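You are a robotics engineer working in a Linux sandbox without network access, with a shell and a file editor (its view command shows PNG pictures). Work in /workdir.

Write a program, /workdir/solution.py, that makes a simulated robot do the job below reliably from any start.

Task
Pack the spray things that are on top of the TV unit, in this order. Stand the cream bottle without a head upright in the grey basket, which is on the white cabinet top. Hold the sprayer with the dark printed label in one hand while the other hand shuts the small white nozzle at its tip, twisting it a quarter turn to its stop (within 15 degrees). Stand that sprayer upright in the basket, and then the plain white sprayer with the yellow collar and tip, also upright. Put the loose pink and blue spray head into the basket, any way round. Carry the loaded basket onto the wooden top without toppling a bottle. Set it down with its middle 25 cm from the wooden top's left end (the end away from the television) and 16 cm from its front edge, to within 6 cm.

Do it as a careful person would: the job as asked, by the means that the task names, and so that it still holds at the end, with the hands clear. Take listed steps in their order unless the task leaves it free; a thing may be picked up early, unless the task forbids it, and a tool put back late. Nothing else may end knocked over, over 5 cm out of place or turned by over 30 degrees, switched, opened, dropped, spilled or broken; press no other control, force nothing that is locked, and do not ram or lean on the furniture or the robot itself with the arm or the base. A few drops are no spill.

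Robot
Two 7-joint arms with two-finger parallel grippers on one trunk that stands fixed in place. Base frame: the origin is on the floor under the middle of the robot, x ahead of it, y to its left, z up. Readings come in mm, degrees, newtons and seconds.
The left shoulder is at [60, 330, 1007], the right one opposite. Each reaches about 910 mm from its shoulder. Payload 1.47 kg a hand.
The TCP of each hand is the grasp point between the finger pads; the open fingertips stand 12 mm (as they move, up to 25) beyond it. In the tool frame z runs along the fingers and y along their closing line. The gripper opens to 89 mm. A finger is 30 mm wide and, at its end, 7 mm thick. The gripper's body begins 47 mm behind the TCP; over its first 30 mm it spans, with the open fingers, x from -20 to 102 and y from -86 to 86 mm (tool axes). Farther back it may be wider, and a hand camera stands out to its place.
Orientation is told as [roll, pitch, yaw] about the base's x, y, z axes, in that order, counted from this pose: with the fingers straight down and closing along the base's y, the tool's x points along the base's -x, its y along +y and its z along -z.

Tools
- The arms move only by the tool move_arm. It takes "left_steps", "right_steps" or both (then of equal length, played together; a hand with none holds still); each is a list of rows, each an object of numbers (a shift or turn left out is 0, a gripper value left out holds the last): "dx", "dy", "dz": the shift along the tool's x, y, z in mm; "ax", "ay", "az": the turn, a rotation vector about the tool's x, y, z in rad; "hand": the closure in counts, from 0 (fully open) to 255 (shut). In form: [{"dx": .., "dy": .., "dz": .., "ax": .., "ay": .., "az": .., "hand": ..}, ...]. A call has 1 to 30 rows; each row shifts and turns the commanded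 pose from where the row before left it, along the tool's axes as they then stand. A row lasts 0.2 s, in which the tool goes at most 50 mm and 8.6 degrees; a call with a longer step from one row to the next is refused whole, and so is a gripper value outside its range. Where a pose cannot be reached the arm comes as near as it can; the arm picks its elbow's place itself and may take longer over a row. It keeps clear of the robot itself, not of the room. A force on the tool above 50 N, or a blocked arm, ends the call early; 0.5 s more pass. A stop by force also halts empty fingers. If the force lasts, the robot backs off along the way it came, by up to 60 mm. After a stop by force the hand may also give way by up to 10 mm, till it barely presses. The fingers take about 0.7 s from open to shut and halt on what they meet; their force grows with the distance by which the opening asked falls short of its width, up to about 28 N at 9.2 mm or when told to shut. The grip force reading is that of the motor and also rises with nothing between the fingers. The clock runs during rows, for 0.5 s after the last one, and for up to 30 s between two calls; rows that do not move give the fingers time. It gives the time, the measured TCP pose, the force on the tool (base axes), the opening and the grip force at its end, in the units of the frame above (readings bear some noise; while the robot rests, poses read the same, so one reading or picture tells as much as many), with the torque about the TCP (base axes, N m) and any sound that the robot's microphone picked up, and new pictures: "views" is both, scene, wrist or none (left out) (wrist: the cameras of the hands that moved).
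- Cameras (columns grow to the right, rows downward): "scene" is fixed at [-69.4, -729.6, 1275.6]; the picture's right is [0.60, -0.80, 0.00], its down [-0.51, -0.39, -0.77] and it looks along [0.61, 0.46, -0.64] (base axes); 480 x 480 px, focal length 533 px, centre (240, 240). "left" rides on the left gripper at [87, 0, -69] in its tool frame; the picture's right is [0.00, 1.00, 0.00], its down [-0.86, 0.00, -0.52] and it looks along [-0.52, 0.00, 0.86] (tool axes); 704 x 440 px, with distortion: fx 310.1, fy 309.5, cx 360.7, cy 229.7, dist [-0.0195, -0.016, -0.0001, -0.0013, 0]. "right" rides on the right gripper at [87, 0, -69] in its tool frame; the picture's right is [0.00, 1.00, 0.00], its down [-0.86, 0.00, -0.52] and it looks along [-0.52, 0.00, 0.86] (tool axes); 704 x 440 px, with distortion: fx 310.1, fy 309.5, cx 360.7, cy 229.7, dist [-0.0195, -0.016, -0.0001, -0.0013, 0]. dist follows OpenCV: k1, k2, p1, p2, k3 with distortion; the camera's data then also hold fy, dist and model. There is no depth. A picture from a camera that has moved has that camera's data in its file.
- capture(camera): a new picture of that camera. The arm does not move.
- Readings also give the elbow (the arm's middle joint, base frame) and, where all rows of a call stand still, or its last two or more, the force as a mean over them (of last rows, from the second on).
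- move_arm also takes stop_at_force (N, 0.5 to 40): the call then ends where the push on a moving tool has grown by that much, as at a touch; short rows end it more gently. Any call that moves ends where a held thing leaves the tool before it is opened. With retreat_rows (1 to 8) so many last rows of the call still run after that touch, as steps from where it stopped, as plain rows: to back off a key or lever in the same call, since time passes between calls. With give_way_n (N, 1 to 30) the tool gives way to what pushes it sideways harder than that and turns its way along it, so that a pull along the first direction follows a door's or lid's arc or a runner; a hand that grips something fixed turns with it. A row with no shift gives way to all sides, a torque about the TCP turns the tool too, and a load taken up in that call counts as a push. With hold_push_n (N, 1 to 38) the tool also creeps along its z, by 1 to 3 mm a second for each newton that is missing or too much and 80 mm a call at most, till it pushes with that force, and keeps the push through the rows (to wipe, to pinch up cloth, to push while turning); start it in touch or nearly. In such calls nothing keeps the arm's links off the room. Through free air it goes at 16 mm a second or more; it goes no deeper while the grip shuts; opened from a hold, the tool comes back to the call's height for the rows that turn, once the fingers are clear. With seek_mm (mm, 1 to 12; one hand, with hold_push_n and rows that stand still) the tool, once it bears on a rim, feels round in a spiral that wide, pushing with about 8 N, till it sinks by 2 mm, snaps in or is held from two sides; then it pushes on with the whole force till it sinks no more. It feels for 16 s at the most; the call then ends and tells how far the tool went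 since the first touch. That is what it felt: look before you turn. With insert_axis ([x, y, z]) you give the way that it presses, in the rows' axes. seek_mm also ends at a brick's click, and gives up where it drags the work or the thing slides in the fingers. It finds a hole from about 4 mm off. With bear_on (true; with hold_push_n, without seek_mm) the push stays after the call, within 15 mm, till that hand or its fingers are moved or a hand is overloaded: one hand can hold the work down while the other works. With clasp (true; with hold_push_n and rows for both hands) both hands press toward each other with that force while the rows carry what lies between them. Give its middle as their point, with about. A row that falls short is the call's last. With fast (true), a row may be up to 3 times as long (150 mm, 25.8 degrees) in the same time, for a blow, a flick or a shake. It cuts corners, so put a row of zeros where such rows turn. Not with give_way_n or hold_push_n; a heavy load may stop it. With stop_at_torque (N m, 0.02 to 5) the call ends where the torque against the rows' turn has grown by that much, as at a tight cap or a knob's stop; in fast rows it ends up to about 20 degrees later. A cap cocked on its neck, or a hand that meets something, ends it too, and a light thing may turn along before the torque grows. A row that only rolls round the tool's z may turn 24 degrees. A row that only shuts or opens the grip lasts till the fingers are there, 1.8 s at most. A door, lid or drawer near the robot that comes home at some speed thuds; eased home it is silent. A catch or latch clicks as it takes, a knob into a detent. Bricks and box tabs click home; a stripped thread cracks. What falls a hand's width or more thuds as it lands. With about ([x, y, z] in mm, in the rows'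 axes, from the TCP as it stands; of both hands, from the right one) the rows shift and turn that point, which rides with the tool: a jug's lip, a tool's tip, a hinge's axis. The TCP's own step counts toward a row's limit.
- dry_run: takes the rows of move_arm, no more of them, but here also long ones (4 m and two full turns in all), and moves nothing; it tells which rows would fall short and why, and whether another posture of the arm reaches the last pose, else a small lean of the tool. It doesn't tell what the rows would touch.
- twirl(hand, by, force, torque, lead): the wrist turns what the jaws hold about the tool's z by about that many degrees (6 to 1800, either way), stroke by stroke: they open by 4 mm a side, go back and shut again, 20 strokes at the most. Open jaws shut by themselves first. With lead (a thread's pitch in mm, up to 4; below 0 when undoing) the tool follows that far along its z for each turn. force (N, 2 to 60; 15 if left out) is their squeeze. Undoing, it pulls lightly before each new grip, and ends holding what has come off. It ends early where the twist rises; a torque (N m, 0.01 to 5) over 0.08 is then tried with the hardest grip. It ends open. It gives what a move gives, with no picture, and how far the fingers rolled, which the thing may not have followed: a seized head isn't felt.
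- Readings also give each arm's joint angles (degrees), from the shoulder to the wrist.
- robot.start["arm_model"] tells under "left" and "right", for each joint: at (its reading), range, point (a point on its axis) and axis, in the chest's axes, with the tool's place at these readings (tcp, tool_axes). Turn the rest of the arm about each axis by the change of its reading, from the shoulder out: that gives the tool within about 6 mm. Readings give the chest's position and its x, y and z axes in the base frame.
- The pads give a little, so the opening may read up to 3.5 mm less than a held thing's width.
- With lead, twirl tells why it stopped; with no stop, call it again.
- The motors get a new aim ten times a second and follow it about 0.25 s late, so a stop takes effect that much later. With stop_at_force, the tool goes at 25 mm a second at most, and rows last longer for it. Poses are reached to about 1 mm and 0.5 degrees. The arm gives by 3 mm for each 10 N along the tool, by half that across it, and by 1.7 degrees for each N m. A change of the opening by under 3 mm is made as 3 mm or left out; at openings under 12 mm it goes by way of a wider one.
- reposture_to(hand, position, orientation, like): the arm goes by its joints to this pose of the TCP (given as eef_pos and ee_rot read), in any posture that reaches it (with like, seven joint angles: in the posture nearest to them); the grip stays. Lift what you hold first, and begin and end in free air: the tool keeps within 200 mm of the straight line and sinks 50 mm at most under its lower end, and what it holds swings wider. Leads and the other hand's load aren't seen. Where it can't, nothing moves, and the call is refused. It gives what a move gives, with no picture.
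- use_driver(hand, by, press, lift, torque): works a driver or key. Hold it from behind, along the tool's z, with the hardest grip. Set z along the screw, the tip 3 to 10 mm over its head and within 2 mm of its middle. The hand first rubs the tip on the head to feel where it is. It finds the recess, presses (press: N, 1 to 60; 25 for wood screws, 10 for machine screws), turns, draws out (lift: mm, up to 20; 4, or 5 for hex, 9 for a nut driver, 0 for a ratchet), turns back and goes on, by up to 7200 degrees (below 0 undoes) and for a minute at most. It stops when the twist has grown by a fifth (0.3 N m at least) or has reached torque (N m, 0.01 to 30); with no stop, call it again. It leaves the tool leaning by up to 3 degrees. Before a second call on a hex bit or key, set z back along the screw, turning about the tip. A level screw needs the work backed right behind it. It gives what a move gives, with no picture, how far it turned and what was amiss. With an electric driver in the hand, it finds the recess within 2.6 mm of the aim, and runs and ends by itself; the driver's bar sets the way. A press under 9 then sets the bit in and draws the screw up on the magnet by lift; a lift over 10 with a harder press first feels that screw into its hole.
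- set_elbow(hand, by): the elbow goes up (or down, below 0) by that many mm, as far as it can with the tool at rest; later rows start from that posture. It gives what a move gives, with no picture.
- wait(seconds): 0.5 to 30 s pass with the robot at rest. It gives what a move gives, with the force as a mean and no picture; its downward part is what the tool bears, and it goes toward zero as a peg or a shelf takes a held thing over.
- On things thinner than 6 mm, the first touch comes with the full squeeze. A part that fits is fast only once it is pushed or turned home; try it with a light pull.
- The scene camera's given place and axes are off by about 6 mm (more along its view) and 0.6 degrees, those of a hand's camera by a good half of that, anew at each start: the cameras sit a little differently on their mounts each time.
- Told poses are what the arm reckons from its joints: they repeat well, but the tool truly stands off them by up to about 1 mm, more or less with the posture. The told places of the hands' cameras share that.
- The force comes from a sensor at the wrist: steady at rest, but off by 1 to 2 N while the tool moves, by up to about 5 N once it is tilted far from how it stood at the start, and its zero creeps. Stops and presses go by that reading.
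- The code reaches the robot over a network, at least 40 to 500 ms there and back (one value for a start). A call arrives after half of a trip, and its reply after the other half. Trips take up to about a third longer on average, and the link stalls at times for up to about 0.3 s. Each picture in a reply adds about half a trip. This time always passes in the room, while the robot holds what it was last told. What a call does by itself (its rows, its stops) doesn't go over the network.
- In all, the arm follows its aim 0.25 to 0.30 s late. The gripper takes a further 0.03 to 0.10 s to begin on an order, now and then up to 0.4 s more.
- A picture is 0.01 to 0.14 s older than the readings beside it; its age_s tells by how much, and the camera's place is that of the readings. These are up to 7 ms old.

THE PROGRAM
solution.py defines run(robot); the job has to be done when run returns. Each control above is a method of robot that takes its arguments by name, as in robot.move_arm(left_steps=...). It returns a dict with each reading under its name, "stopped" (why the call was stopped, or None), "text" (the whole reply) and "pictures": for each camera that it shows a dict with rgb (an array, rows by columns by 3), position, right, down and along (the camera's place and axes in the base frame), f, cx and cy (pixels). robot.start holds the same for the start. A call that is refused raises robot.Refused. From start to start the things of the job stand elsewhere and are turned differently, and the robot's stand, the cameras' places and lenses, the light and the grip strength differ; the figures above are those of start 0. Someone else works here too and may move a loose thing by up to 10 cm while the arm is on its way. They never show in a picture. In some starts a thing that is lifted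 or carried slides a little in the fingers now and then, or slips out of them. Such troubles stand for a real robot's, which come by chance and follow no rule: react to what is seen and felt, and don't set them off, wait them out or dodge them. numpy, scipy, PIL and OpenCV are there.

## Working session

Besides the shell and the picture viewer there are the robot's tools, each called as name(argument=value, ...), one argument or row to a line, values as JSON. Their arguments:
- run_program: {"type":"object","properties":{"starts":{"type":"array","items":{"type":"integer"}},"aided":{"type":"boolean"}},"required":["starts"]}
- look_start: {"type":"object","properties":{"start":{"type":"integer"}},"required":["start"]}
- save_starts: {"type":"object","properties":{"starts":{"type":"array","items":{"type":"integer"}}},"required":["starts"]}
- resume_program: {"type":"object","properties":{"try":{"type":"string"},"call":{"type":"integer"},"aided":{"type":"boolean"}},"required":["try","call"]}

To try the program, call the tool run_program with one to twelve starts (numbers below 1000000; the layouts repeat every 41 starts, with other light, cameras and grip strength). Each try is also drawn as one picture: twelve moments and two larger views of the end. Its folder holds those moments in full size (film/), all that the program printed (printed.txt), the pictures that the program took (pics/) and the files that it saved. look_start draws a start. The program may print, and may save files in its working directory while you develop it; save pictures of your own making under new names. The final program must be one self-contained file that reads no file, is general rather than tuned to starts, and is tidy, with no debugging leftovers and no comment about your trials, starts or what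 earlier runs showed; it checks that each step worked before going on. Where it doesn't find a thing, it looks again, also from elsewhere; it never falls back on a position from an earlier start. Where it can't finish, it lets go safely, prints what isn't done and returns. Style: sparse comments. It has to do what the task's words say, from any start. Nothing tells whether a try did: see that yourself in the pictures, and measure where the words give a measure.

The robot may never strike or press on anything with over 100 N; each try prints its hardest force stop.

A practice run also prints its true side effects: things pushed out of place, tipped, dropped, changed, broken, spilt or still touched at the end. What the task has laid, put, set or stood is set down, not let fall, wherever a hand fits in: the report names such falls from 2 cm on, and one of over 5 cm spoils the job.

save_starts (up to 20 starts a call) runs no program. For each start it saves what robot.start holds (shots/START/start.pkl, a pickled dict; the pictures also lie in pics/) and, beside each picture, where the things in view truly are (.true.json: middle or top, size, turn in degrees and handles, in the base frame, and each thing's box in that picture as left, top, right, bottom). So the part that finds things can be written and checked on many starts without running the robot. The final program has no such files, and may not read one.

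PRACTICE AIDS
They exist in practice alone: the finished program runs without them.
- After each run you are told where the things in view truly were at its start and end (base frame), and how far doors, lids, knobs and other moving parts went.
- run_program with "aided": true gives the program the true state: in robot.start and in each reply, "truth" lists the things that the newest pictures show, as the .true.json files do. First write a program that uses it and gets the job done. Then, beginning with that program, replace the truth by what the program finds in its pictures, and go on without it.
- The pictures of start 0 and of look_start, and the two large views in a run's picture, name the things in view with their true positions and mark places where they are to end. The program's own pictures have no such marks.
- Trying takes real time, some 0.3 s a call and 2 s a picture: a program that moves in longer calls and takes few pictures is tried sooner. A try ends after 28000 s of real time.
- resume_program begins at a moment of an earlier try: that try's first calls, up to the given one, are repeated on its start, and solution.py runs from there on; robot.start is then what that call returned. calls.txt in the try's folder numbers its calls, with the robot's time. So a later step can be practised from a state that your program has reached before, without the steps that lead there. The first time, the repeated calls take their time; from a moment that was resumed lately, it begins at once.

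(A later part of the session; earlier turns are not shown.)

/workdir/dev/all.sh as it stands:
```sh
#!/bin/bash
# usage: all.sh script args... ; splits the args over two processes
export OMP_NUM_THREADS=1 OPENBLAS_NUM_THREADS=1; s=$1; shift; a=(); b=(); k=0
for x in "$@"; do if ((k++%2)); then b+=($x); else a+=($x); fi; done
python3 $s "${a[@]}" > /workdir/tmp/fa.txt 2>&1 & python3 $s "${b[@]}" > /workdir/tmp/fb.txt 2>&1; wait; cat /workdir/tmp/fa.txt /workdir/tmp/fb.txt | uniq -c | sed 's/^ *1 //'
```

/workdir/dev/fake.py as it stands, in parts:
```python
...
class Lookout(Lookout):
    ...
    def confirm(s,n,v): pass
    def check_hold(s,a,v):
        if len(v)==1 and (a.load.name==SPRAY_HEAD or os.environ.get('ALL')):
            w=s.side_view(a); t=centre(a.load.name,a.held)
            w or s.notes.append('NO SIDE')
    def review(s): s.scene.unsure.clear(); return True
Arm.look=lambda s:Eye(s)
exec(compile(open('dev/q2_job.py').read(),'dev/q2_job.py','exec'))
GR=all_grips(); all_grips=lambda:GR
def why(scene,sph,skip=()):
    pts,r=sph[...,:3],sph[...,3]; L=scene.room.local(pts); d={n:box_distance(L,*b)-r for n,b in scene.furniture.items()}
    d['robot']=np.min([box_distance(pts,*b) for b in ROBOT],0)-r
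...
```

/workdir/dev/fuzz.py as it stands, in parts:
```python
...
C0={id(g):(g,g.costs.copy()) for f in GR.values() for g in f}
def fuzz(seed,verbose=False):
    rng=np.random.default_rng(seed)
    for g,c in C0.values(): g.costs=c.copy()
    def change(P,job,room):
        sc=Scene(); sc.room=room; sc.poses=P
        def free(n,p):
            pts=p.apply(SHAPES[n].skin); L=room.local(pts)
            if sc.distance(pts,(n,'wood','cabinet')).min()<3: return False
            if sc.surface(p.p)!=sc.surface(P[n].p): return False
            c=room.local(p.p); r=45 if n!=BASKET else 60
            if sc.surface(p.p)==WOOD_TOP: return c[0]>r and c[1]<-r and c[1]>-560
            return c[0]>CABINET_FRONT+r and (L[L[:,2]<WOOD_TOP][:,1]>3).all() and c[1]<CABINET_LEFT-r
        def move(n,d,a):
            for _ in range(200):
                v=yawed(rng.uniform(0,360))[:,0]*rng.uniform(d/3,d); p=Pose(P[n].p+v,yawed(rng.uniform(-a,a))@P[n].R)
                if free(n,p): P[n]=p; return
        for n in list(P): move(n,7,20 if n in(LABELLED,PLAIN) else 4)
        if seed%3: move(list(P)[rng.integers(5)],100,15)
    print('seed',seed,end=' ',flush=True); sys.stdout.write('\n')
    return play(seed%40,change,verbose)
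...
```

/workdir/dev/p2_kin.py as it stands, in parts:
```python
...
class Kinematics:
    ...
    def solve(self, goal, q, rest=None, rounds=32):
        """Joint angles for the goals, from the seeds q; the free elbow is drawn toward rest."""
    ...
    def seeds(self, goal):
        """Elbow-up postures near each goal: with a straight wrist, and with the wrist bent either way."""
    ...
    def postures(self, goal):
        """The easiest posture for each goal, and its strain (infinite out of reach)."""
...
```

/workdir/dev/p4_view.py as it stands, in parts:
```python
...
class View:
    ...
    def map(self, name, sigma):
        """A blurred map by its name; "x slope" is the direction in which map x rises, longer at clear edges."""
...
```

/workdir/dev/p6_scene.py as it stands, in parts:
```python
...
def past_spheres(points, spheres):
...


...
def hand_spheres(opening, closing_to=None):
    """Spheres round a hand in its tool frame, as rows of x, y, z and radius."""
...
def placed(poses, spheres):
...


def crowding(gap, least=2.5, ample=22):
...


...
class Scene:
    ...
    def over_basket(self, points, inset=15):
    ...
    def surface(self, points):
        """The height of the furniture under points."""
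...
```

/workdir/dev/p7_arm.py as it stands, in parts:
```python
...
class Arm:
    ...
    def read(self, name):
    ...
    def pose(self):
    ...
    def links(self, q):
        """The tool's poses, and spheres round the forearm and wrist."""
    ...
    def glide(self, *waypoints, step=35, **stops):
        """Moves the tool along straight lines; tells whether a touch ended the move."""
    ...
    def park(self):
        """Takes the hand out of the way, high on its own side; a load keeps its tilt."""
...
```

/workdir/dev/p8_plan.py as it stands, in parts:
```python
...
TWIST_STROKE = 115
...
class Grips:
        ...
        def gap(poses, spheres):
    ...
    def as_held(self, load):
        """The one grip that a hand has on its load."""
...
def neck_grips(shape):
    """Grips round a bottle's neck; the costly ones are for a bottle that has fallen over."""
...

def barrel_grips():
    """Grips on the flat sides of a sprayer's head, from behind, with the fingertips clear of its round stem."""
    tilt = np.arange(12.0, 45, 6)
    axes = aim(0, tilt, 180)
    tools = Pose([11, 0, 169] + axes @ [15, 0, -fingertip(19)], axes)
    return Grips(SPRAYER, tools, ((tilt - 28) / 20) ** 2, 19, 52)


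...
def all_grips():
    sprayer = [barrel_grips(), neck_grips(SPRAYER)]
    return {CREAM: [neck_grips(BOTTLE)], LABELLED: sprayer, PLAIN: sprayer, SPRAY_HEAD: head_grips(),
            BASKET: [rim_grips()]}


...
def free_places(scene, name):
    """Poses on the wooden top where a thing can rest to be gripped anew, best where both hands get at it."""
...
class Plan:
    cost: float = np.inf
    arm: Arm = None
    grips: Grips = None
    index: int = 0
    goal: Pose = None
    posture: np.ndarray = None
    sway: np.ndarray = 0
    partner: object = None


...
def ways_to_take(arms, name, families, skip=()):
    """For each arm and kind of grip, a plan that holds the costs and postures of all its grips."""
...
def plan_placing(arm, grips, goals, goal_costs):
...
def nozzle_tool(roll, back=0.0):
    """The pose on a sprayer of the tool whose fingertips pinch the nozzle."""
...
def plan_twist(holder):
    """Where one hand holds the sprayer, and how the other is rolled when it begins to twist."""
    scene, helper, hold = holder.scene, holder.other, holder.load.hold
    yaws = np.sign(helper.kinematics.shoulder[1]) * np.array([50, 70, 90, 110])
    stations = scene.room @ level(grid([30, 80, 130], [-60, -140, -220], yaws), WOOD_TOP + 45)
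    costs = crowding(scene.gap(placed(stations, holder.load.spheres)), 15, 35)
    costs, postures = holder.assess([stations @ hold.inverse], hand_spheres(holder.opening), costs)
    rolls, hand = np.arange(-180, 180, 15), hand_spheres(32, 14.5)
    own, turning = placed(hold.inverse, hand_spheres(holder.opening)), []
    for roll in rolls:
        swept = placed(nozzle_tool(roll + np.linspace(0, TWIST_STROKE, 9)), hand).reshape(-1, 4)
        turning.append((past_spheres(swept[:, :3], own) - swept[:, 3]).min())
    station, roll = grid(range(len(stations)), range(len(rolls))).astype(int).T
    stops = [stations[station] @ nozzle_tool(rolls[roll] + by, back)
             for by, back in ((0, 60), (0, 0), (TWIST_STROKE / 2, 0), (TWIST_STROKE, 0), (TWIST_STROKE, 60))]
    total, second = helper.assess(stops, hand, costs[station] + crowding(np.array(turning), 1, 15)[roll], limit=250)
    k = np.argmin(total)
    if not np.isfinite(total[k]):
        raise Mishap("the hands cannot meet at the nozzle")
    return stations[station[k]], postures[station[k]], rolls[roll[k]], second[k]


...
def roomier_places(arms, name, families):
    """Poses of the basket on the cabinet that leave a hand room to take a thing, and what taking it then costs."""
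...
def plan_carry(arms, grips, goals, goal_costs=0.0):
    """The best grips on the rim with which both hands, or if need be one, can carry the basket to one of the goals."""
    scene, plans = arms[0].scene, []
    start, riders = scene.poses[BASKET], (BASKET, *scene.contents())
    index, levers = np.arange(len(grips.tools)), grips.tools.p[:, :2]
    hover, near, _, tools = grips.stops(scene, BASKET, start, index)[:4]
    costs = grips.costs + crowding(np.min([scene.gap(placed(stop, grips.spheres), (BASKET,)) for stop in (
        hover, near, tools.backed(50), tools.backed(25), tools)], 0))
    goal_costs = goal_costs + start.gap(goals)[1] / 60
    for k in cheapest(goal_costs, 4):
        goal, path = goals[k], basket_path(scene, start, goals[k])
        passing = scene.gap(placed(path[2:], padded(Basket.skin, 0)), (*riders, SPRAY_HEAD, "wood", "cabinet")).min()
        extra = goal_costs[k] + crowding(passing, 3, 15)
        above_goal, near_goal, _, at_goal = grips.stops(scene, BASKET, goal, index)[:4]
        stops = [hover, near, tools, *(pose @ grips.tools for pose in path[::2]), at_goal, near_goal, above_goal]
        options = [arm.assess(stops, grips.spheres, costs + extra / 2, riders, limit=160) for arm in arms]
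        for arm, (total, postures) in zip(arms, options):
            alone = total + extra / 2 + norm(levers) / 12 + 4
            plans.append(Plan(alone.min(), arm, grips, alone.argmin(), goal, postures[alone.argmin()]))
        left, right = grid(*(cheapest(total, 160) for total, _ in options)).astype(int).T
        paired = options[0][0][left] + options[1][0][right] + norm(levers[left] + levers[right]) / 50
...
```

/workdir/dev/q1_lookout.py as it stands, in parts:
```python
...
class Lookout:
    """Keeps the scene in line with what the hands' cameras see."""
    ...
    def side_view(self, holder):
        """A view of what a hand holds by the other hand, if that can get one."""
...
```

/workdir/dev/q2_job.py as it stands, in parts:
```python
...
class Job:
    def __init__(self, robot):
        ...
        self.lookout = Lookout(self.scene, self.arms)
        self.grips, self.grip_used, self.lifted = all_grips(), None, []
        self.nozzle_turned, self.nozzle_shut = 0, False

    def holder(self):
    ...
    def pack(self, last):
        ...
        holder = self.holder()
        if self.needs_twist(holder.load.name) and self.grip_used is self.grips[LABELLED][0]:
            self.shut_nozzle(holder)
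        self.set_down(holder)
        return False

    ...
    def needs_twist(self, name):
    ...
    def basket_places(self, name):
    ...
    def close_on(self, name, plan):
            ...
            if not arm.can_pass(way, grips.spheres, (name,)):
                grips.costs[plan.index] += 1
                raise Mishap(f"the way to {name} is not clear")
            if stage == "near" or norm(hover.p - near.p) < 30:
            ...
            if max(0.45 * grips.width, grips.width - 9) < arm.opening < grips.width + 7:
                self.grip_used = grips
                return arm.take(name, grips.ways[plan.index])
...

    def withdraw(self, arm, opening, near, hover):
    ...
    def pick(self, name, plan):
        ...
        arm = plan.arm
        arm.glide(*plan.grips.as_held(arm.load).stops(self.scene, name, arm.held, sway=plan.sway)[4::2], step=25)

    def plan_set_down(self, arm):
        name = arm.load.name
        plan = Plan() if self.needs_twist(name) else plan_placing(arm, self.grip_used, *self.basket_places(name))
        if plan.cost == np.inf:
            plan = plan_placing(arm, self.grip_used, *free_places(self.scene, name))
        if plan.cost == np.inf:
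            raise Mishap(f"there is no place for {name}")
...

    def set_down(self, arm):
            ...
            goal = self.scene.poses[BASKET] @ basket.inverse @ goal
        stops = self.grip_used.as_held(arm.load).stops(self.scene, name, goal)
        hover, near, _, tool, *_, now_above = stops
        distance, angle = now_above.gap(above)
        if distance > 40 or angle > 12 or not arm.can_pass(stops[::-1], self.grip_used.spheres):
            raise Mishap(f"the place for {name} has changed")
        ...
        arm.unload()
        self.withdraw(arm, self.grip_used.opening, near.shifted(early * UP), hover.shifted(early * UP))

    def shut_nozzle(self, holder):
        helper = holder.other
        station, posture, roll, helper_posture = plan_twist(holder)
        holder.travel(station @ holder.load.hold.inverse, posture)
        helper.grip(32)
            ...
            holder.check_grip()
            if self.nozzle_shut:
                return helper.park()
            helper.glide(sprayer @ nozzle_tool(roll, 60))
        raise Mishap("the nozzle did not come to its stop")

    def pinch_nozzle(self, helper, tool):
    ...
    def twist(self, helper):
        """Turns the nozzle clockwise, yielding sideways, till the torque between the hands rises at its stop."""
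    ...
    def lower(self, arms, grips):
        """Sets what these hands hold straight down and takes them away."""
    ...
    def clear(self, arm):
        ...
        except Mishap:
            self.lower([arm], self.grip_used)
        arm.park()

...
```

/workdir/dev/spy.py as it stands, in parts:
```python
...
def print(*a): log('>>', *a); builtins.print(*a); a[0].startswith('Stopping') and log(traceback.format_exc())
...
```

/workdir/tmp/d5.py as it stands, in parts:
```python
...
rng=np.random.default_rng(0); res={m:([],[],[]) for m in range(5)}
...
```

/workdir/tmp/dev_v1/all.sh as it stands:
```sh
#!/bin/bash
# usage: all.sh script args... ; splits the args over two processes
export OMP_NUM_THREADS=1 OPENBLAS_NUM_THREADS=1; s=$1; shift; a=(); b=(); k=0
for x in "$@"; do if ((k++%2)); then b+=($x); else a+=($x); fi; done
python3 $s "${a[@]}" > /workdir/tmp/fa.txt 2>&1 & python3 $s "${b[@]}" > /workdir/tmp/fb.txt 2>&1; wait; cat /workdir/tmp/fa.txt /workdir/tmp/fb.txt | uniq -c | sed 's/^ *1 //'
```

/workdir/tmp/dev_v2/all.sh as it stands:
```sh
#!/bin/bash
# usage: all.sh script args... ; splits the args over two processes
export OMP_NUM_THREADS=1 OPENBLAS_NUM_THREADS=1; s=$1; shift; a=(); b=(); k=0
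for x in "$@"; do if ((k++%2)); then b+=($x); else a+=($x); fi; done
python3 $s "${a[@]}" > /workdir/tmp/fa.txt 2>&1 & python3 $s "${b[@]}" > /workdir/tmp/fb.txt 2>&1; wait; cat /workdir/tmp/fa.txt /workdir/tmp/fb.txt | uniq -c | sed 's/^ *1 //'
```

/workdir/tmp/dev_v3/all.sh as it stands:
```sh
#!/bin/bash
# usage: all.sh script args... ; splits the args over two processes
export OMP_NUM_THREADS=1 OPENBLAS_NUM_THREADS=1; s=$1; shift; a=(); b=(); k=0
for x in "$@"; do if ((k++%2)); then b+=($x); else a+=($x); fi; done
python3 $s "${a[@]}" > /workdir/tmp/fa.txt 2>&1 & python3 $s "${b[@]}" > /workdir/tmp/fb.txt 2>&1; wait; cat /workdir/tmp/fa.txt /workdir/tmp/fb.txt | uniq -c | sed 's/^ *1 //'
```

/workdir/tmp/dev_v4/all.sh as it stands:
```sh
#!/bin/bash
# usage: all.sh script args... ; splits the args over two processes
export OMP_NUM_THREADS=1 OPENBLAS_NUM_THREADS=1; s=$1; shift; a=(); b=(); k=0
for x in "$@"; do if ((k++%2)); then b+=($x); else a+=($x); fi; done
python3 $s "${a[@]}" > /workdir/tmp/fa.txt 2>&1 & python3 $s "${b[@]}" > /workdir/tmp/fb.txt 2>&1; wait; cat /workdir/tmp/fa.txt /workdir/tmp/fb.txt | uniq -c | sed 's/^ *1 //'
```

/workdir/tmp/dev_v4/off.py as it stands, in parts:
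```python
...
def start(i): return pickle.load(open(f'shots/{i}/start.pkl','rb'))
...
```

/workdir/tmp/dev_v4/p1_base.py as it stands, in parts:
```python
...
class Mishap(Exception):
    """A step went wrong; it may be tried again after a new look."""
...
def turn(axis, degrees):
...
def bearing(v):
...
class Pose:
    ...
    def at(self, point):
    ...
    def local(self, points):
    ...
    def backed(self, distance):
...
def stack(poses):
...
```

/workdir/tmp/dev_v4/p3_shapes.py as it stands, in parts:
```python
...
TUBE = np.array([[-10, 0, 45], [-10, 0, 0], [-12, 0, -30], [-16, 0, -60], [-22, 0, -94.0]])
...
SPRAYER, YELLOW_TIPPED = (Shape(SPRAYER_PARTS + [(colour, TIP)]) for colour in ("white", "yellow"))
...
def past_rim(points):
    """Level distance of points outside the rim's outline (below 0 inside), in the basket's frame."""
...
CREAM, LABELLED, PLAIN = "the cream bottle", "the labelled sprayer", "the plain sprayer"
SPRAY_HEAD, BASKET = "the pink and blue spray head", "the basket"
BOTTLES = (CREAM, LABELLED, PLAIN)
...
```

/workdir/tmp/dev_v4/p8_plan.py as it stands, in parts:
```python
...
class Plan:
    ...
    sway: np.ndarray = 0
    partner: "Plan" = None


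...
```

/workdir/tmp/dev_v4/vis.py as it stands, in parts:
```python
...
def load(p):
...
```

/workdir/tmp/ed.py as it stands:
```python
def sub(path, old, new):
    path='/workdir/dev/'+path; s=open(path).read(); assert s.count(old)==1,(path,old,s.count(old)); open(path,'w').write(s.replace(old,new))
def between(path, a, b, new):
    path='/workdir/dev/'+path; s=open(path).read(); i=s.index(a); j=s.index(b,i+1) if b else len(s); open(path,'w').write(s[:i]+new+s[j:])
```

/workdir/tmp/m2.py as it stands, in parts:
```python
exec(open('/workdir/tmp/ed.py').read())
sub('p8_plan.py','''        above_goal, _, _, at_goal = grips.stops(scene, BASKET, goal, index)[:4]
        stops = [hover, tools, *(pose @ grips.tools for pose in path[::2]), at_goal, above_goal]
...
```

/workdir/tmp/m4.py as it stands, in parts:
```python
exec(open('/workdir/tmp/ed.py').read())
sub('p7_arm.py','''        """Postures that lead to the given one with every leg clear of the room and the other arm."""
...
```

```bash
cd /workdir; pgrep -fa fuzz.py; python3 - <<'E'
exec(open('/workdir/tmp/ed.py').read())
sub('p8_plan.py','partner: "Plan" = None','partner: object = None')
E
grep -n ': "' dev/p*.py dev/q[12]*.py | head; (OMP_NUM_THREADS=1 python3 dev/fuzz.py 1 & OMP_NUM_THREADS=1 python3 dev/fuzz.py 2; wait) 2>&1 | tail -12
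```

```text
dev/q2_job.py:310:    print("Not done: " + ", ".join(left) + "." if left else "All done.")
seed 2 seed 1 
2 ok bas r c16.7 -37,117>89 legs 27 sim 208 cpu 17

Setback: the basket was in the way of the pink and blue spray head.
1 ok bas l c2.3 -68,-117>-156|bas r c2.3 22,117>-156|bas l c4.2 52,-117>180|bas r c4.2 -22,117>180 legs 31 sim 296 cpu 22
```

```bash
cd /workdir; dev/all.sh dev/fuzz.py $(seq 0 159) > tmp/fuzz1.txt 2>&1; grep -c " ok " tmp/fuzz1.txt; awk '/^seed/{s=$2; next} !/ ok / && !/in the way/ {print s": "$0}' tmp/fuzz1.txt | cut -c1-220 | head -60
```

```text
Still running in the background as job /tmp/bash_jobs.1000/80b3cb718a16 (pid 9727).
```

```bash
cd /workdir; cat /tmp/bash_jobs.1000/80b3cb718a16/stdout
```

```text
155
30:       6 Setback: the way to the basket is not clear.
32:      16 Setback: the hands cannot meet at the nozzle.
32: 32 ['packing the labelled sprayer', 'packing the plain sprayer', 'packing the pink and blue spray head', 'shutting the nozzle', 'carrying the basket'] STOP too many tries legs 8 sim 50 cpu 7
62: 22 ['packing the labelled sprayer', 'packing the plain sprayer', 'carrying the basket'] STOP too many tries legs 15 sim 411 cpu 36
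74:      12 Setback: the way to the basket is not clear.
152:      16 Setback: no hand can reach the pink and blue spray head.
152: 32 ['packing the pink and blue spray head', 'carrying the basket'] STOP too many tries legs 16 sim 129 cpu 56
154:       6 Setback: the way to the basket is not clear.
115:      16 Setback: the hands cannot meet at the nozzle.
115: 35 ['packing the labelled sprayer', 'packing the plain sprayer', 'packing the pink and blue spray head', 'shutting the nozzle', 'carrying the basket'] STOP too many tries legs 10 sim 56 cpu 9
133: 13 ['packing the cream bottle', 'packing the plain sprayer', 'carrying the basket'] STOP too many tries legs 16 sim 445 cpu 54
```

```bash
cd /workdir; cat > tmp/m5.py <<'E'
import sys; seeds=list(map(int,sys.argv[1:])); sys.argv=['x']
exec(open('/workdir/dev/fuzz.py').read())
def v(job):
    sc=job.scene
    close=job.close_on; n=[0]
    def c(name,plan):
        t=sc.poses[name]@plan.grips.tools[plan.index]; n[0]+=1
        if n[0]==1: print({k.split()[1][:4]:(sc.room.local(p.p).round(),int(bearing(p.R[:,0]))) for k,p in sc.poses.items()},'room',sc.room.p)
        if n[0]<9: print('  PLAN',name,plan.arm.side,'w',plan.grips.width,'c%.1f h%d t%d'%(plan.cost,bearing(t.R[:,2]),180-t.tilt),'from',sc.room.local(sc.poses[name].p),'goal',sc.room.local(plan.goal.p),'inb',sc.poses[BASKET].local(plan.goal.p),int(bearing(plan.goal.R[:,0])))
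        return close(name,plan)
    job.close_on=c
for s in seeds: job=fuzz(s,v)
E
(OMP_NUM_THREADS=1 python3 tmp/m5.py 32 115 62 > tmp/a.txt 2>&1 & OMP_NUM_THREADS=1 python3 tmp/m5.py 133 152 > tmp/b.txt 2>&1; wait); cat tmp/a.txt tmp/b.txt | uniq -c | cut -c1-260
```

```text
      1 seed 32 
      1 {'crea': (array([ 103., -211.,  442.]), 89), 'labe': (array([ 161., -357.,  442.]), 118), 'plai': (array([ 105., -536.,  442.]), 103), 'bask': (array([ 46., 175., 420.]), 97), 'pink': (array([219., 122., 442.]), 178)} room [500. -59.   0.]
      1   PLAN the cream bottle right w 37 c0.4 h14 t35 from [ 102.7 -210.8  442. ] goal [ 88.  180.3 423. ] inb [ -0. -42.   3.] 119
      1   PLAN the labelled sprayer right w 19 c0.8 h118 t17 from [ 161.4 -356.5  442. ] goal [ -6.2 253.9 423. ] inb [85. 42.  3.] 45
     16 Setback: the hands cannot meet at the nozzle.
      1 32 ['packing the labelled sprayer', 'packing the plain sprayer', 'packing the pink and blue spray head', 'shutting the nozzle', 'carrying the basket'] STOP too many tries legs 8 sim 50 cpu 8
      1 seed 115 
      1 {'crea': (array([ 98., -65., 442.]), 90), 'labe': (array([ 101., -212.,  442.]), 74), 'plai': (array([  97., -383.,  442.]), 78), 'bask': (array([116., 171., 420.]), -92), 'pink': (array([255.,  93., 513.]), 10)} room [400. -59.   0.]
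      1   PLAN the cream bottle right w 37 c0.2 h15 t34 from [ 98.5 -64.9 442. ] goal [ 78.1 258.  423. ] inb [-85. -42.   3.] 119
      1   PLAN the labelled sprayer right w 19 c0.9 h74 t17 from [ 101.  -212.1  442. ] goal [158.2 169.4 423. ] inb [-0. 42.  3.] 45
     16 Setback: the hands cannot meet at the nozzle.
      1 35 ['packing the labelled sprayer', 'packing the plain sprayer', 'packing the pink and blue spray head', 'shutting the nozzle', 'carrying the basket'] STOP too many tries legs 10 sim 56 cpu 9
      1 seed 62 
      1 {'crea': (array([  65., -122.,  442.]), 92), 'labe': (array([  99., -314.,  442.]), 107), 'plai': (array([  94., -490.,  442.]), 103), 'bask': (array([ 77., 167., 420.]), -17), 'pink': (array([193., 144., 513.]), -125)} room [400. -59.   0.]
      1   PLAN the cream bottle left w 37 c0.3 h-57 t35 from [  65.5 -121.7  442. ] goal [ 89.4 207.2 423. ] inb [ 0. 42.  3.] 119
      1   PLAN the labelled sprayer right w 19 c1.7 h107 t23 from [  98.7 -313.6  442. ] goal [-17.2 153.2 423. ] inb [-85. -42.   3.] 59
      6   PLAN the labelled sprayer right w 19 c1.2 h60 t24 from [-17.3 153.1 423. ] goal [-17.2 153.2 423. ] inb [-85. -42.   3.] 59
      1 22 ['packing the labelled sprayer', 'packing the plain sprayer', 'carrying the basket'] STOP too many tries legs 15 sim 411 cpu 46
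      1 seed 133 
      1 {'crea': (array([ 105., -204.,  442.]), 88), 'labe': (array([  95., -355.,  442.]), 79), 'plai': (array([ 103., -529.,  442.]), 92), 'bask': (array([122., 192., 420.]), -17), 'pink': (array([220., 148., 519.]), -141)} room [500.  -9.   0.]
      1   PLAN the cream bottle left w 37 c1.0 h-46 t45 from [ 104.7 -203.7  442. ] goal [134.8 231.8 423. ] inb [ 0. 42.  3.] 119
      1   PLAN the labelled sprayer right w 19 c1.9 h79 t24 from [  95.5 -355.4  442. ] goal [ 28.3 177.6 423. ] inb [-85. -42.   3.] 45
      1   PLAN the cream bottle left w 37 c0.7 h-104 t35 from [134.7 231.8 423. ] goal [134.8 231.8 423. ] inb [ 0. 42.  3.] 119
      5   PLAN the cream bottle left w 37 c0.2 h-104 t35 from [134.7 231.8 423. ] goal [134.8 231.8 423. ] inb [ 0. 42.  3.] 119
      1 13 ['packing the cream bottle', 'packing the plain sprayer', 'carrying the basket'] STOP too many tries legs 16 sim 445 cpu 51
      1 seed 152 
      1 {'crea': (array([ 101., -212.,  442.]), 86), 'labe': (array([  95., -366.,  442.]), 101), 'plai': (array([ 103., -537.,  442.]), 83), 'bask': (array([ 46., 169., 420.]), 98), 'pink': (array([255., 134., 442.]), -171)} room [500. -59.   0.]
      1   PLAN the cream bottle right w 37 c0.5 h-3 t35 from [ 100.7 -211.5  442. ] goal [ 87.9 174.6 423. ] inb [  0. -42.   3.] 135
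      1   PLAN the labelled sprayer right w 19 c0.6 h101 t30 from [  95.3 -366.2  442. ] goal [ -7.4 246.7 423. ] inb [85. 42.  3.] 45
      1   PLAN the plain sprayer right w 37 c2.4 h-21 t45 from [ 103.5 -537.1  442. ] goal [ 16.9  78.5 423. ] inb [-85.  42.   3.] 150
     16 Setback: no hand can reach the pink and blue spray head.
      1 32 ['packing the pink and blue spray head', 'carrying the basket'] STOP too many tries legs 16 sim 129 cpu 56
```

```bash
cd /workdir; cat > tmp/m6.py <<'E'
import sys; seeds=list(map(int,sys.argv[1:])); sys.argv=['x']
exec(open('/workdir/dev/fuzz.py').read())
cp=Arm.can_pass
def c(a,stops,spheres,skip=()):
    r=cp(a,stops,spheres,skip)
    if not r:
        q=a.read('joint angles')[None]
        for k,s in enumerate(stops):
            q,ok=a.kinematics.solve(stack([s]),q); h=why(a.scene,placed(s,spheres),skip); l=why(a.scene,a.links(q)[1])
            if not ok[0] or min([v[0] for v in [*h.values(),*l.values()]],default=9)<1: print('  ',a.side,k,s.p,ok,q,h,l)
    return r
Arm.can_pass=c
for s in seeds: fuzz(s)
if 30 in seeds:
    g=GR[LABELLED][0]; hand=hand_spheres(32,14.5); rolls=np.arange(-180,180,15)
    for t,cst in zip(range(len(g.tools)),g.costs):
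        own=placed(g.tools[t],hand_spheres(19)); T=[]
        for roll in rolls:
            sw=placed(nozzle_tool(roll+np.linspace(0,TWIST_STROKE,9)),hand).reshape(-1,4); T.append((past_spheres(sw[:,:3],own)-sw[:,3]).min())
        print(int(round(180-g.tools[t].tilt)),'%.2f'%cst,np.round(T).astype(int))
E
(OMP_NUM_THREADS=1 python3 tmp/m6.py 30 > tmp/a.txt 2>&1 & OMP_NUM_THREADS=1 python3 tmp/m6.py 74 154 > tmp/b.txt 2>&1; wait); cat tmp/a.txt tmp/b.txt | grep -v "not clear" | cut -c1-230
```

```text
seed 30 
Setback: the basket was in the way of the pink and blue spray head.
   left 1 [371.5 221.1 532.8] [ True] [[ 32.5  61.2  -3.1 143.3  12.8 -34.3 -53.8]] {'lled sprayer': (8, 26)} {'robot': (-5, 5)}
   left 1 [371.5 221.1 532.8] [ True] [[ 32.5  61.2  -3.1 143.3  12.8 -34.4 126.2]] {'lled sprayer': (8, 12)} {'robot': (-5, 5)}
   left 1 [371.5 221.1 532.8] [ True] [[ 32.5  61.2  -3.1 143.3  12.8 -34.3 -53.8]] {'lled sprayer': (8, 26)} {'robot': (-5, 5)}
   left 1 [371.5 221.1 532.8] [ True] [[ 32.5  61.2  -3.1 143.3  12.8 -34.4 126.2]] {'lled sprayer': (8, 12)} {'robot': (-5, 5)}
   left 1 [371.5 221.1 532.8] [ True] [[ 32.5  61.2  -3.1 143.3  12.8 -34.3 -53.8]] {'lled sprayer': (8, 26)} {'robot': (-5, 5)}
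   left 1 [371.5 221.1 532.8] [ True] [[ 32.5  61.2  -3.1 143.3  12.8 -34.4 126.2]] {'lled sprayer': (8, 12)} {'robot': (-5, 5)}
30 ok bas l c3.7 162,3>106|bas r c3.7 -159,-6>106|bas l c11.8 52,119>75|bas l c11.8 52,119>75|bas l c12.8 52,119>75|bas l c12.8 52,119>75|bas l c13.8 52,119>75|bas l c13.8 52,119>75|bas l c9.7 162,3>89|bas r c9.7 -159,-6>89|bas l 
12 0.64 [-29 -28 -28 -28 -27 -27 -26 -25 -13 -21 -29 -29 -29 -28 -28 -28 -27 -27 -26 -25 -11 -21 -29 -29]
18 0.25 [-16 -16 -15 -15 -15 -15 -14 -14 -12 -12 -16 -16 -16 -16 -15 -15 -15 -15 -14 -14  -3 -11 -16 -16]
24 0.04 [-2 -1 -1 -1 -4 -4 -5 -5 -5 -5 -5 -5 -5 -1 -1 -1 -1 -1 -1  0  8  2 -2 -2]
30 0.01 [13 13 13 13  7  7  7  7  7  7  7  7  7 11 13 13 13 13 13 13 13 13 13 13]
36 0.16 [14 14 14 14 14 14 14 14 14 14 14 14 14 14 14 14 14 14 14 14 14 14 14 14]
42 0.49 [16 16 16 16 16 16 16 16 16 16 16 16 16 16 16 16 16 16 16 16 16 16 16 16]
seed 74 
Setback: the basket was in the way of the pink and blue spray head.
   left 1 [378.1 225.5 532.8] [ True] [[ 26.4  61.8  -1.7 143.3   8.4 -37.2 -67.8]] {'lled sprayer': (6, 26)} {'robot': (0, 5)}
   left 1 [378.1 225.5 532.8] [ True] [[ 26.4  61.8  -1.7 143.3   8.4 -37.2 112.2]] {'lled sprayer': (6, 12)} {'robot': (0, 5)}
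   left 1 [376.9 246.9 532. ] [ True] [[ -3.9  66.3   4.6 143.9 -14.9 -44.8 101.3]] {'lled sprayer': (16, 10)} {'robot': (-1, 5)}
   left 1 [376.9 246.9 532. ] [ True] [[ -3.9  66.3   4.6 143.9 -14.9 -44.8 -78.7]] {'lled sprayer': (16, 28)} {'robot': (-1, 5)}
   left 1 [378.1 225.5 532.8] [ True] [[ 26.4  61.8  -1.7 143.3   8.4 -37.2 -67.8]] {'lled sprayer': (6, 26)} {'robot': (0, 5)}
   left 1 [378.1 225.5 532.8] [ True] [[ 26.4  61.8  -1.7 143.3   8.4 -37.2 112.2]] {'lled sprayer': (6, 12)} {'robot': (0, 5)}
   left 1 [376.9 246.9 532. ] [ True] [[ -3.9  66.3   4.6 143.9 -14.9 -44.8 101.3]] {'lled sprayer': (16, 10)} {'robot': (-1, 5)}
   left 1 [376.9 246.9 532. ] [ True] [[ -3.9  66.3   4.6 143.9 -14.9 -44.8 -78.7]] {'lled sprayer': (16, 28)} {'robot': (-1, 5)}
   left 1 [378.1 225.5 532.8] [ True] [[ 26.4  61.8  -1.7 143.3   8.4 -37.2 -67.8]] {'lled sprayer': (6, 26)} {'robot': (0, 5)}
   left 1 [378.1 225.5 532.8] [ True] [[ 26.4  61.8  -1.7 143.3   8.4 -37.2 112.2]] {'lled sprayer': (6, 12)} {'robot': (0, 5)}
   left 1 [376.9 246.9 532. ] [ True] [[ -3.9  66.3   4.6 143.9 -14.9 -44.8 101.3]] {'lled sprayer': (16, 10)} {'robot': (-1, 5)}
   left 1 [376.9 246.9 532. ] [ True] [[ -3.9  66.3   4.6 143.9 -14.9 -44.8 -78.7]] {'lled sprayer': (16, 28)} {'robot': (-1, 5)}
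34 ok bas l c3.8 -162,-3>-86|bas r c3.8 159,6>-86|pin l c4.5|bas l c11.3 -52,-119>-105|bas l c11.3 -52,-119>-105|bas l c11.4 -64,-120>-90|bas l c11.4 -64,-120>-90|bas l c12.3 -52,-119>-105|bas l c12.3 -52,-119>-105|bas l c12.4 -64
seed 154 
Setback: the basket was in the way of the pink and blue spray head.
   left 1 [378.  175.1 532.8] [ True] [[ 37.1  60.7  -2.9 140.3  11.5 -32.  119.4]] {'lled sprayer': (6, 12)} {'robot': (-1, 5)}
   left 1 [378.  175.1 532.8] [ True] [[ 37.1  60.7  -2.9 140.3  11.5 -32.  -60.6]] {'lled sprayer': (6, 26)} {'robot': (-1, 5)}
   left 1 [378.  175.1 532.8] [ True] [[ 37.1  60.7  -2.9 140.3  11.5 -32.  119.4]] {'lled sprayer': (6, 12)} {'robot': (-1, 5)}
   left 1 [378.  175.1 532.8] [ True] [[ 37.1  60.7  -2.9 140.3  11.5 -32.  -60.6]] {'lled sprayer': (6, 26)} {'robot': (-1, 5)}
   left 1 [378.  175.1 532.8] [ True] [[ 37.1  60.7  -2.9 140.3  11.5 -32.  119.4]] {'lled sprayer': (6, 12)} {'robot': (-1, 5)}
   left 1 [378.  175.1 532.8] [ True] [[ 37.1  60.7  -2.9 140.3  11.5 -32.  -60.6]] {'lled sprayer': (6, 26)} {'robot': (-1, 5)}
34 ok bas l c3.7 -162,-3>-86|bas r c3.7 159,6>-86|pin l c6.9|bas l c11.3 -52,-119>-105|bas l c11.3 -52,-119>-105|bas l c12.3 -52,-119>-105|bas l c12.3 -52,-119>-105|bas l c13.3 -52,-119>-105|bas l c13.3 -52,-119>-105|bas r c14.1 -
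```

```bash
cd /workdir; cat > tmp/m7.py <<'E'
exec(open('/workdir/tmp/ed.py').read())
sub('p8_plan.py','''def barrel_grips():
    """Grips on the flat sides of a sprayer's head, from behind, with the fingertips clear of its round stem."""
    tilt = np.arange(12.0, 45, 6)
''','''def barrel_grips(*tilts):
    """Grips on the flat sides of a sprayer's head, from behind, with the fingertips clear of its round stem."""
    tilt = np.array(tilts, float)
''')
sub('p8_plan.py','''    sprayer = [barrel_grips(), neck_grips(SPRAYER)]
''','''    """The kinds of grip for each thing; only a sprayer's first kind leaves room for a hand at the nozzle."""
    sprayer = [barrel_grips(24, 30, 36, 42), barrel_grips(12, 18), neck_grips(SPRAYER)]
''')
sub('p8_plan.py','''    """Where one hand holds the sprayer, and how the other is rolled when it begins to twist."""
''','''    """Where one hand holds the sprayer and how the other is rolled as it begins to twist; None if they cannot meet."""
''')
sub('p8_plan.py','''    if not np.isfinite(total[k]):
        raise Mishap("the hands cannot meet at the nozzle")
    return stations[station[k]], postures[station[k]], rolls[roll[k]], second[k]
''','''    return (stations[station[k]], postures[station[k]], rolls[roll[k]], second[k]) if total[k] < np.inf else None
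''')
between('p8_plan.py','''    hover, near, _, tools = grips.stops(scene, BASKET, start, index)[:4]
''','''    goal_costs = goal_costs + start.gap''','''    way_in = grips.stops(scene, BASKET, start, index)[:4]
    costs = grips.costs + crowding(np.min([scene.gap(placed(stop, grips.spheres), (BASKET,)) for stop in (
        *way_in, way_in[3].backed(56), way_in[3].backed(19))], 0))
''')
sub('p8_plan.py','''        above_goal, near_goal, _, at_goal = grips.stops(scene, BASKET, goal, index)[:4]
        stops = [hover, near, tools, *(pose @ grips.tools for pose in path[::2]), at_goal, near_goal, above_goal]
''','''        stops = [*way_in, *(pose @ grips.tools for pose in path[::2]), *grips.stops(scene, BASKET, goal, index)[3::-1]]
''')
sub('q2_job.py','''        self.grips, self.grip_used, self.lifted = all_grips(), None, []
''','''        self.grips, self.taken_by, self.lifted = all_grips(), Plan(), []
''')
sub('q2_job.py','''        if self.needs_twist(holder.load.name) and self.grip_used is self.grips[LABELLED][0]:
            self.shut_nozzle(holder)
''','''        if self.needs_twist(holder.load.name) and self.taken_by.grips is self.grips[LABELLED][0]:
            self.shut_nozzle(holder)
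            if not self.nozzle_shut:
                print("Setback: the nozzle is not shut yet, so the sprayer is gripped anew.")
                self.taken_by.discourage()
''')
sub('q2_job.py','''                grips.costs[plan.index] += 1
''','''                plan.discourage()
''')
sub('p8_plan.py','''    partner: object = None
''','''    partner: object = None

    def discourage(self):
        """Makes this grip and those close to it less likely to be chosen again."""
        distance, angle = self.grips.tools.gap(self.grips.tools[self.index])
        self.grips.costs += (distance < 20) & (angle < 4)
''')
sub('q2_job.py','self.grip_used = grips','self.taken_by = plan')
sub('q2_job.py','''        name = arm.load.name
        plan = Plan() if self.needs_twist(name) else plan_placing(arm, self.grip_used, *self.basket_places(name))
        if plan.cost == np.inf:
            plan = plan_placing(arm, self.grip_used, *free_places(self.scene, name))
''','''        name, grips = arm.load.name, self.taken_by.grips
        plan = Plan() if self.needs_twist(name) else plan_placing(arm, grips, *self.basket_places(name))
        if plan.cost == np.inf:
            plan = plan_placing(arm, grips, *free_places(self.scene, name))
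''')
sub('q2_job.py','self.grip_used.as_held(arm.load).stops','plan.grips.as_held(arm.load).stops')
sub('q2_job.py','stops[::-1], self.grip_used.spheres','stops[::-1], plan.grips.spheres')
sub('q2_job.py','self.withdraw(arm, self.grip_used.opening','self.withdraw(arm, plan.grips.opening')
sub('q2_job.py','self.lower([arm], self.grip_used)','self.lower([arm], self.taken_by.grips)')
sub('q2_job.py','''        helper = holder.other
        station, posture, roll, helper_posture = plan_twist(holder)
''','''        helper, plan = holder.other, plan_twist(holder)
        if plan is None:
            return
        station, posture, roll, helper_posture = plan
''')
sub('q2_job.py','''            if self.nozzle_shut:
                return helper.park()
            helper.glide(sprayer @ nozzle_tool(roll, 60))
        raise Mishap("the nozzle did not come to its stop")
''','''            if self.nozzle_shut:
                break
            helper.glide(sprayer @ nozzle_tool(roll, 60))
        helper.park()
''')
E
python3 tmp/m7.py; grep -n "grip_used" dev/*.py; grep -n "def gap" -A4 dev/p1_base.py
python3 - <<'E'
s=open('/workdir/dev/fuzz.py').read()
s=s.replace("            if sc.surface(p.p)!=","            if n!=BASKET and sc.over_basket(p.p,0) or n==BASKET and any(past_rim(p.local(P[k].p))<0 for k in P if k!=n): return False\n            if sc.surface(p.p)!=")
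open('/workdir/dev/fuzz.py','w').write(s)
E
dev/all.sh dev/fuzz.py 30 32 74 115 154 152 62 133 | cut -c1-220
```

```text
146:    def gap(self, other):
147-        return norm(self.p - other.p), np.degrees(Rotation.from_matrix(self.inverse.R @ other.R).magnitude())
148-
149-
150-def stack(poses):
seed 30 
Setback: the basket was in the way of the pink and blue spray head.
30 ok bas l c3.8 162,3>106|bas r c3.8 -159,-6>106|bas l c9.8 162,3>89|bas r c9.8 -159,-6>89|bas l c8.6 46,117>75|bas r c8.6 -159,-6>75 legs 33 sim 338 cpu 33
seed 74 
Setback: the basket was in the way of the pink and blue spray head.
34 ok bas l c3.8 -162,-3>-86|bas r c3.8 159,6>-86|pin l c4.5|bas l c9.8 -162,-3>-90|bas r c9.8 159,6>-90|bas l c8.9 -46,-117>-105|bas r c8.9 159,6>-105 legs 33 sim 338 cpu 22
seed 154 
Setback: the basket was in the way of the pink and blue spray head.
34 ok bas l c3.7 -162,-3>-86|bas r c3.7 159,6>-86|pin l c6.9|bas r c14.1 -7,-117>-90 legs 28 sim 253 cpu 21
seed 62 
Setback: the basket was in the way of the pink and blue spray head.
22 ok bas l c1.3 -68,117>-32|bas r c1.3 22,-117>-32|bas l c11.7 -159,6>-90|bas r c11.7 22,-117>-90 legs 33 sim 300 cpu 32
seed 32 
Setback: the basket was in the way of the pink and blue spray head.
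32 ok bas l c5.4 22,117>97|bas r c5.4 -159,-6>97|pin r c8.8|bas l c11.9 61,120>89|bas r c11.9 -159,-6>89 legs 36 sim 336 cpu 36
seed 115 
Setback: the basket was in the way of the pink and blue spray head.
35 ok bas l c3.3 -159,6>-107|bas r c3.3 161,0>-107|bas l c3.7 -159,6>-90|bas r c3.7 161,0>-90 legs 31 sim 294 cpu 36
seed 152 
     16 Setback: no hand can reach the pink and blue spray head.
32 ['packing the pink and blue spray head', 'carrying the basket'] STOP too many tries legs 16 sim 129 cpu 60
seed 133 
Setback: the basket was in the way of the pink and blue spray head.
13 ok bas l c1.5 -68,117>-17|bas r c1.5 14,-117>-17|bas l c4.5 -61,117>0|bas r c4.5 22,-117>0 legs 31 sim 296 cpu 26
```

```bash
cd /workdir; cat > tmp/m8.py <<'E'
import sys; seeds=list(map(int,sys.argv[1:])); sys.argv=['x']
exec(open('/workdir/dev/fuzz.py').read())
def v(job):
    pp=job.plan_pick
    def p(name):
        if name==SPRAY_HEAD:
            sc=job.scene; H=sc.poses[name]; print('head',sc.room.local(H.p),H.R.round(2).tolist(),'tube end',sc.room.local(H.at(TUBE[-1])))
            for skip in ((),(BASKET,*BOTTLES),(BASKET,*BOTTLES,'switches')):
                W=ways_to_take(job.arms,name,job.grips[name],skip); print(skip[-1:],[(w.arm.side[0],w.grips.width,round(w.cost.min(),1)) for w in W[:4]])
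            print(roomier_places(job.arms,name,job.grips[name])[1]); sys.exit()
        return pp(name)
    job.plan_pick=p
fuzz(seeds[0],v)
E
OMP_NUM_THREADS=1 python3 tmp/m8.py 152; grep -n "moved\|may have" runs/02[78]*/printed.txt | head -20
```

```text
seed 152 
head [255.4 134.2 442. ] [[-0.98, -0.11, 0.14], [-0.15, 0.07, -0.99], [0.1, -0.99, -0.09]] tube end [263.4 230.2 448. ]
() [('l', 4.4, np.float64(inf)), ('l', 4.4, np.float64(inf)), ('l', 33, np.float64(inf)), ('l', 21.5, np.float64(inf))]
('the plain sprayer',) [('l', 4.4, np.float64(inf)), ('l', 4.4, np.float64(inf)), ('l', 33, np.float64(inf)), ('l', 21.5, np.float64(inf))]
('switches',) [('l', 4.4, np.float64(inf)), ('l', 4.4, np.float64(inf)), ('l', 33, np.float64(inf)), ('l', 21.5, np.float64(inf))]
inf
runs/027_start43/printed.txt:1:Setback: the left arm was refused a move: it found no way there; nothing moved.
runs/028_start239/printed.txt:3:Setback: the basket may have moved.
runs/028_start239/printed.txt:4:Setback: the left arm was refused a move: it found no way there; nothing moved.
```

```bash
cd /workdir; python3 - <<'E'
s=open('/workdir/dev/fuzz.py').read()
s=s.replace("    print('seed',seed","""    done=[]
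    def check_hold(s,a,v):
        if seed>=1000 and not any(a.load is d for d in done):
            done.append(a.load)
            if rng.random()<.35:
                a.load.hold=Pose(-a.pose.R[2]*[1,0,1]*rng.uniform(0,8),turn([0,1,0],rng.uniform(-12,12)))@a.load.hold
                if len(v)==1 and a.load.name!=SPRAY_HEAD: s.side_view(a) or s.notes.append('NO SIDE')
        return CH(s,a,v)
    Lookout.check_hold=check_hold
    print('seed',seed""").replace("def fuzz(","CH=Lookout.check_hold\ndef fuzz(")
open('/workdir/dev/fuzz.py','w').write(s)
E
dev/all.sh dev/fuzz.py 1000 1001 | cut -c1-200 && dev/all.sh dev/fuzz.py $(seq 1002 1161) > tmp/fuzz2.txt 2>&1; grep -c " ok " tmp/fuzz2.txt; grep -c "NO SIDE" tmp/fuzz2.txt; awk '/^seed/{s=$2; next} !/ ok / && !/in the way/ {print s": "$0}' tmp/fuzz2.txt | cut -c1-220 | head -60
```

```text
seed 1000 
Setback: the basket was in the way of the pink and blue spray head.
0 ok bas l c7.8 -37,117>-71|bas r c7.8 19,-120>-71|bas l c11.2 -37,117>0|bas r c11.2 16,-117>0|bas l c3.7 -61,117>0|bas r c3.7 22,-117>0 legs 35 sim 359 cpu 31
seed 1001 
1 ok pin l c4.8|bas l c3.3 68,-117>180|bas r c3.3 -22,117>180 legs 28 sim 246 cpu 22
Still running in the background as job /tmp/bash_jobs.1000/2559d6c1779c (pid 10290).
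```

```bash
cd /workdir; tail -n +6 /tmp/bash_jobs.1000/2559d6c1779c/stdout; grep " ok " tmp/fuzz2.txt | awk '{n=gsub(/bas [lr] /,"&"); print n}' | sort -n | uniq -c
```

```text
159
0
1112:      16 Setback: no hand can reach the pink and blue spray head.
1112: 32 ['packing the pink and blue spray head', 'carrying the basket'] STOP too many tries legs 18 sim 135 cpu 56
1013: Setback: the place for the pink and blue spray head has changed.
      2 1
    119 2
      5 3
     25 4
      8 6
```

```bash
cd /workdir; OMP_NUM_THREADS=1 python3 tmp/m8.py 1112; cat dev/build.sh
```

```text
seed 1112 
head [253.  172.1 442. ] [[-1.0, -0.09, -0.03], [0.03, 0.09, -1.0], [0.1, -0.99, -0.09]] tube end [278.1 265.1 448. ]
() [('l', 4.4, np.float64(inf)), ('l', 4.4, np.float64(inf)), ('l', 33, np.float64(inf)), ('l', 21.5, np.float64(inf))]
('the plain sprayer',) [('l', 4.4, np.float64(inf)), ('l', 4.4, np.float64(inf)), ('l', 33, np.float64(inf)), ('l', 21.5, np.float64(inf))]
('switches',) [('l', 4.4, np.float64(inf)), ('l', 4.4, np.float64(inf)), ('l', 33, np.float64(inf)), ('l', 21.5, np.float64(inf))]
inf
#!/bin/bash
# build.sh aid|spy|final
cd /workdir
case $1 in
 aid) cat dev/p[0-9]_*.py dev/aid.py dev/q2_job.py dev/spy.py > solution.py;;
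 spy) cat dev/p[0-9]_*.py dev/q1_*.py dev/q2_job.py dev/spy.py dev/spy2.py > solution.py;;
 drop) cat dev/p[0-9]_*.py dev/q1_*.py dev/q2_job.py dev/spy.py dev/spy2.py dev/spy3.py > solution.py;;
 final) cat dev/p[0-9]_*.py dev/q1_*.py dev/q2_job.py > solution.py;;
esac
python3 dev/lint.py solution.py $2
```

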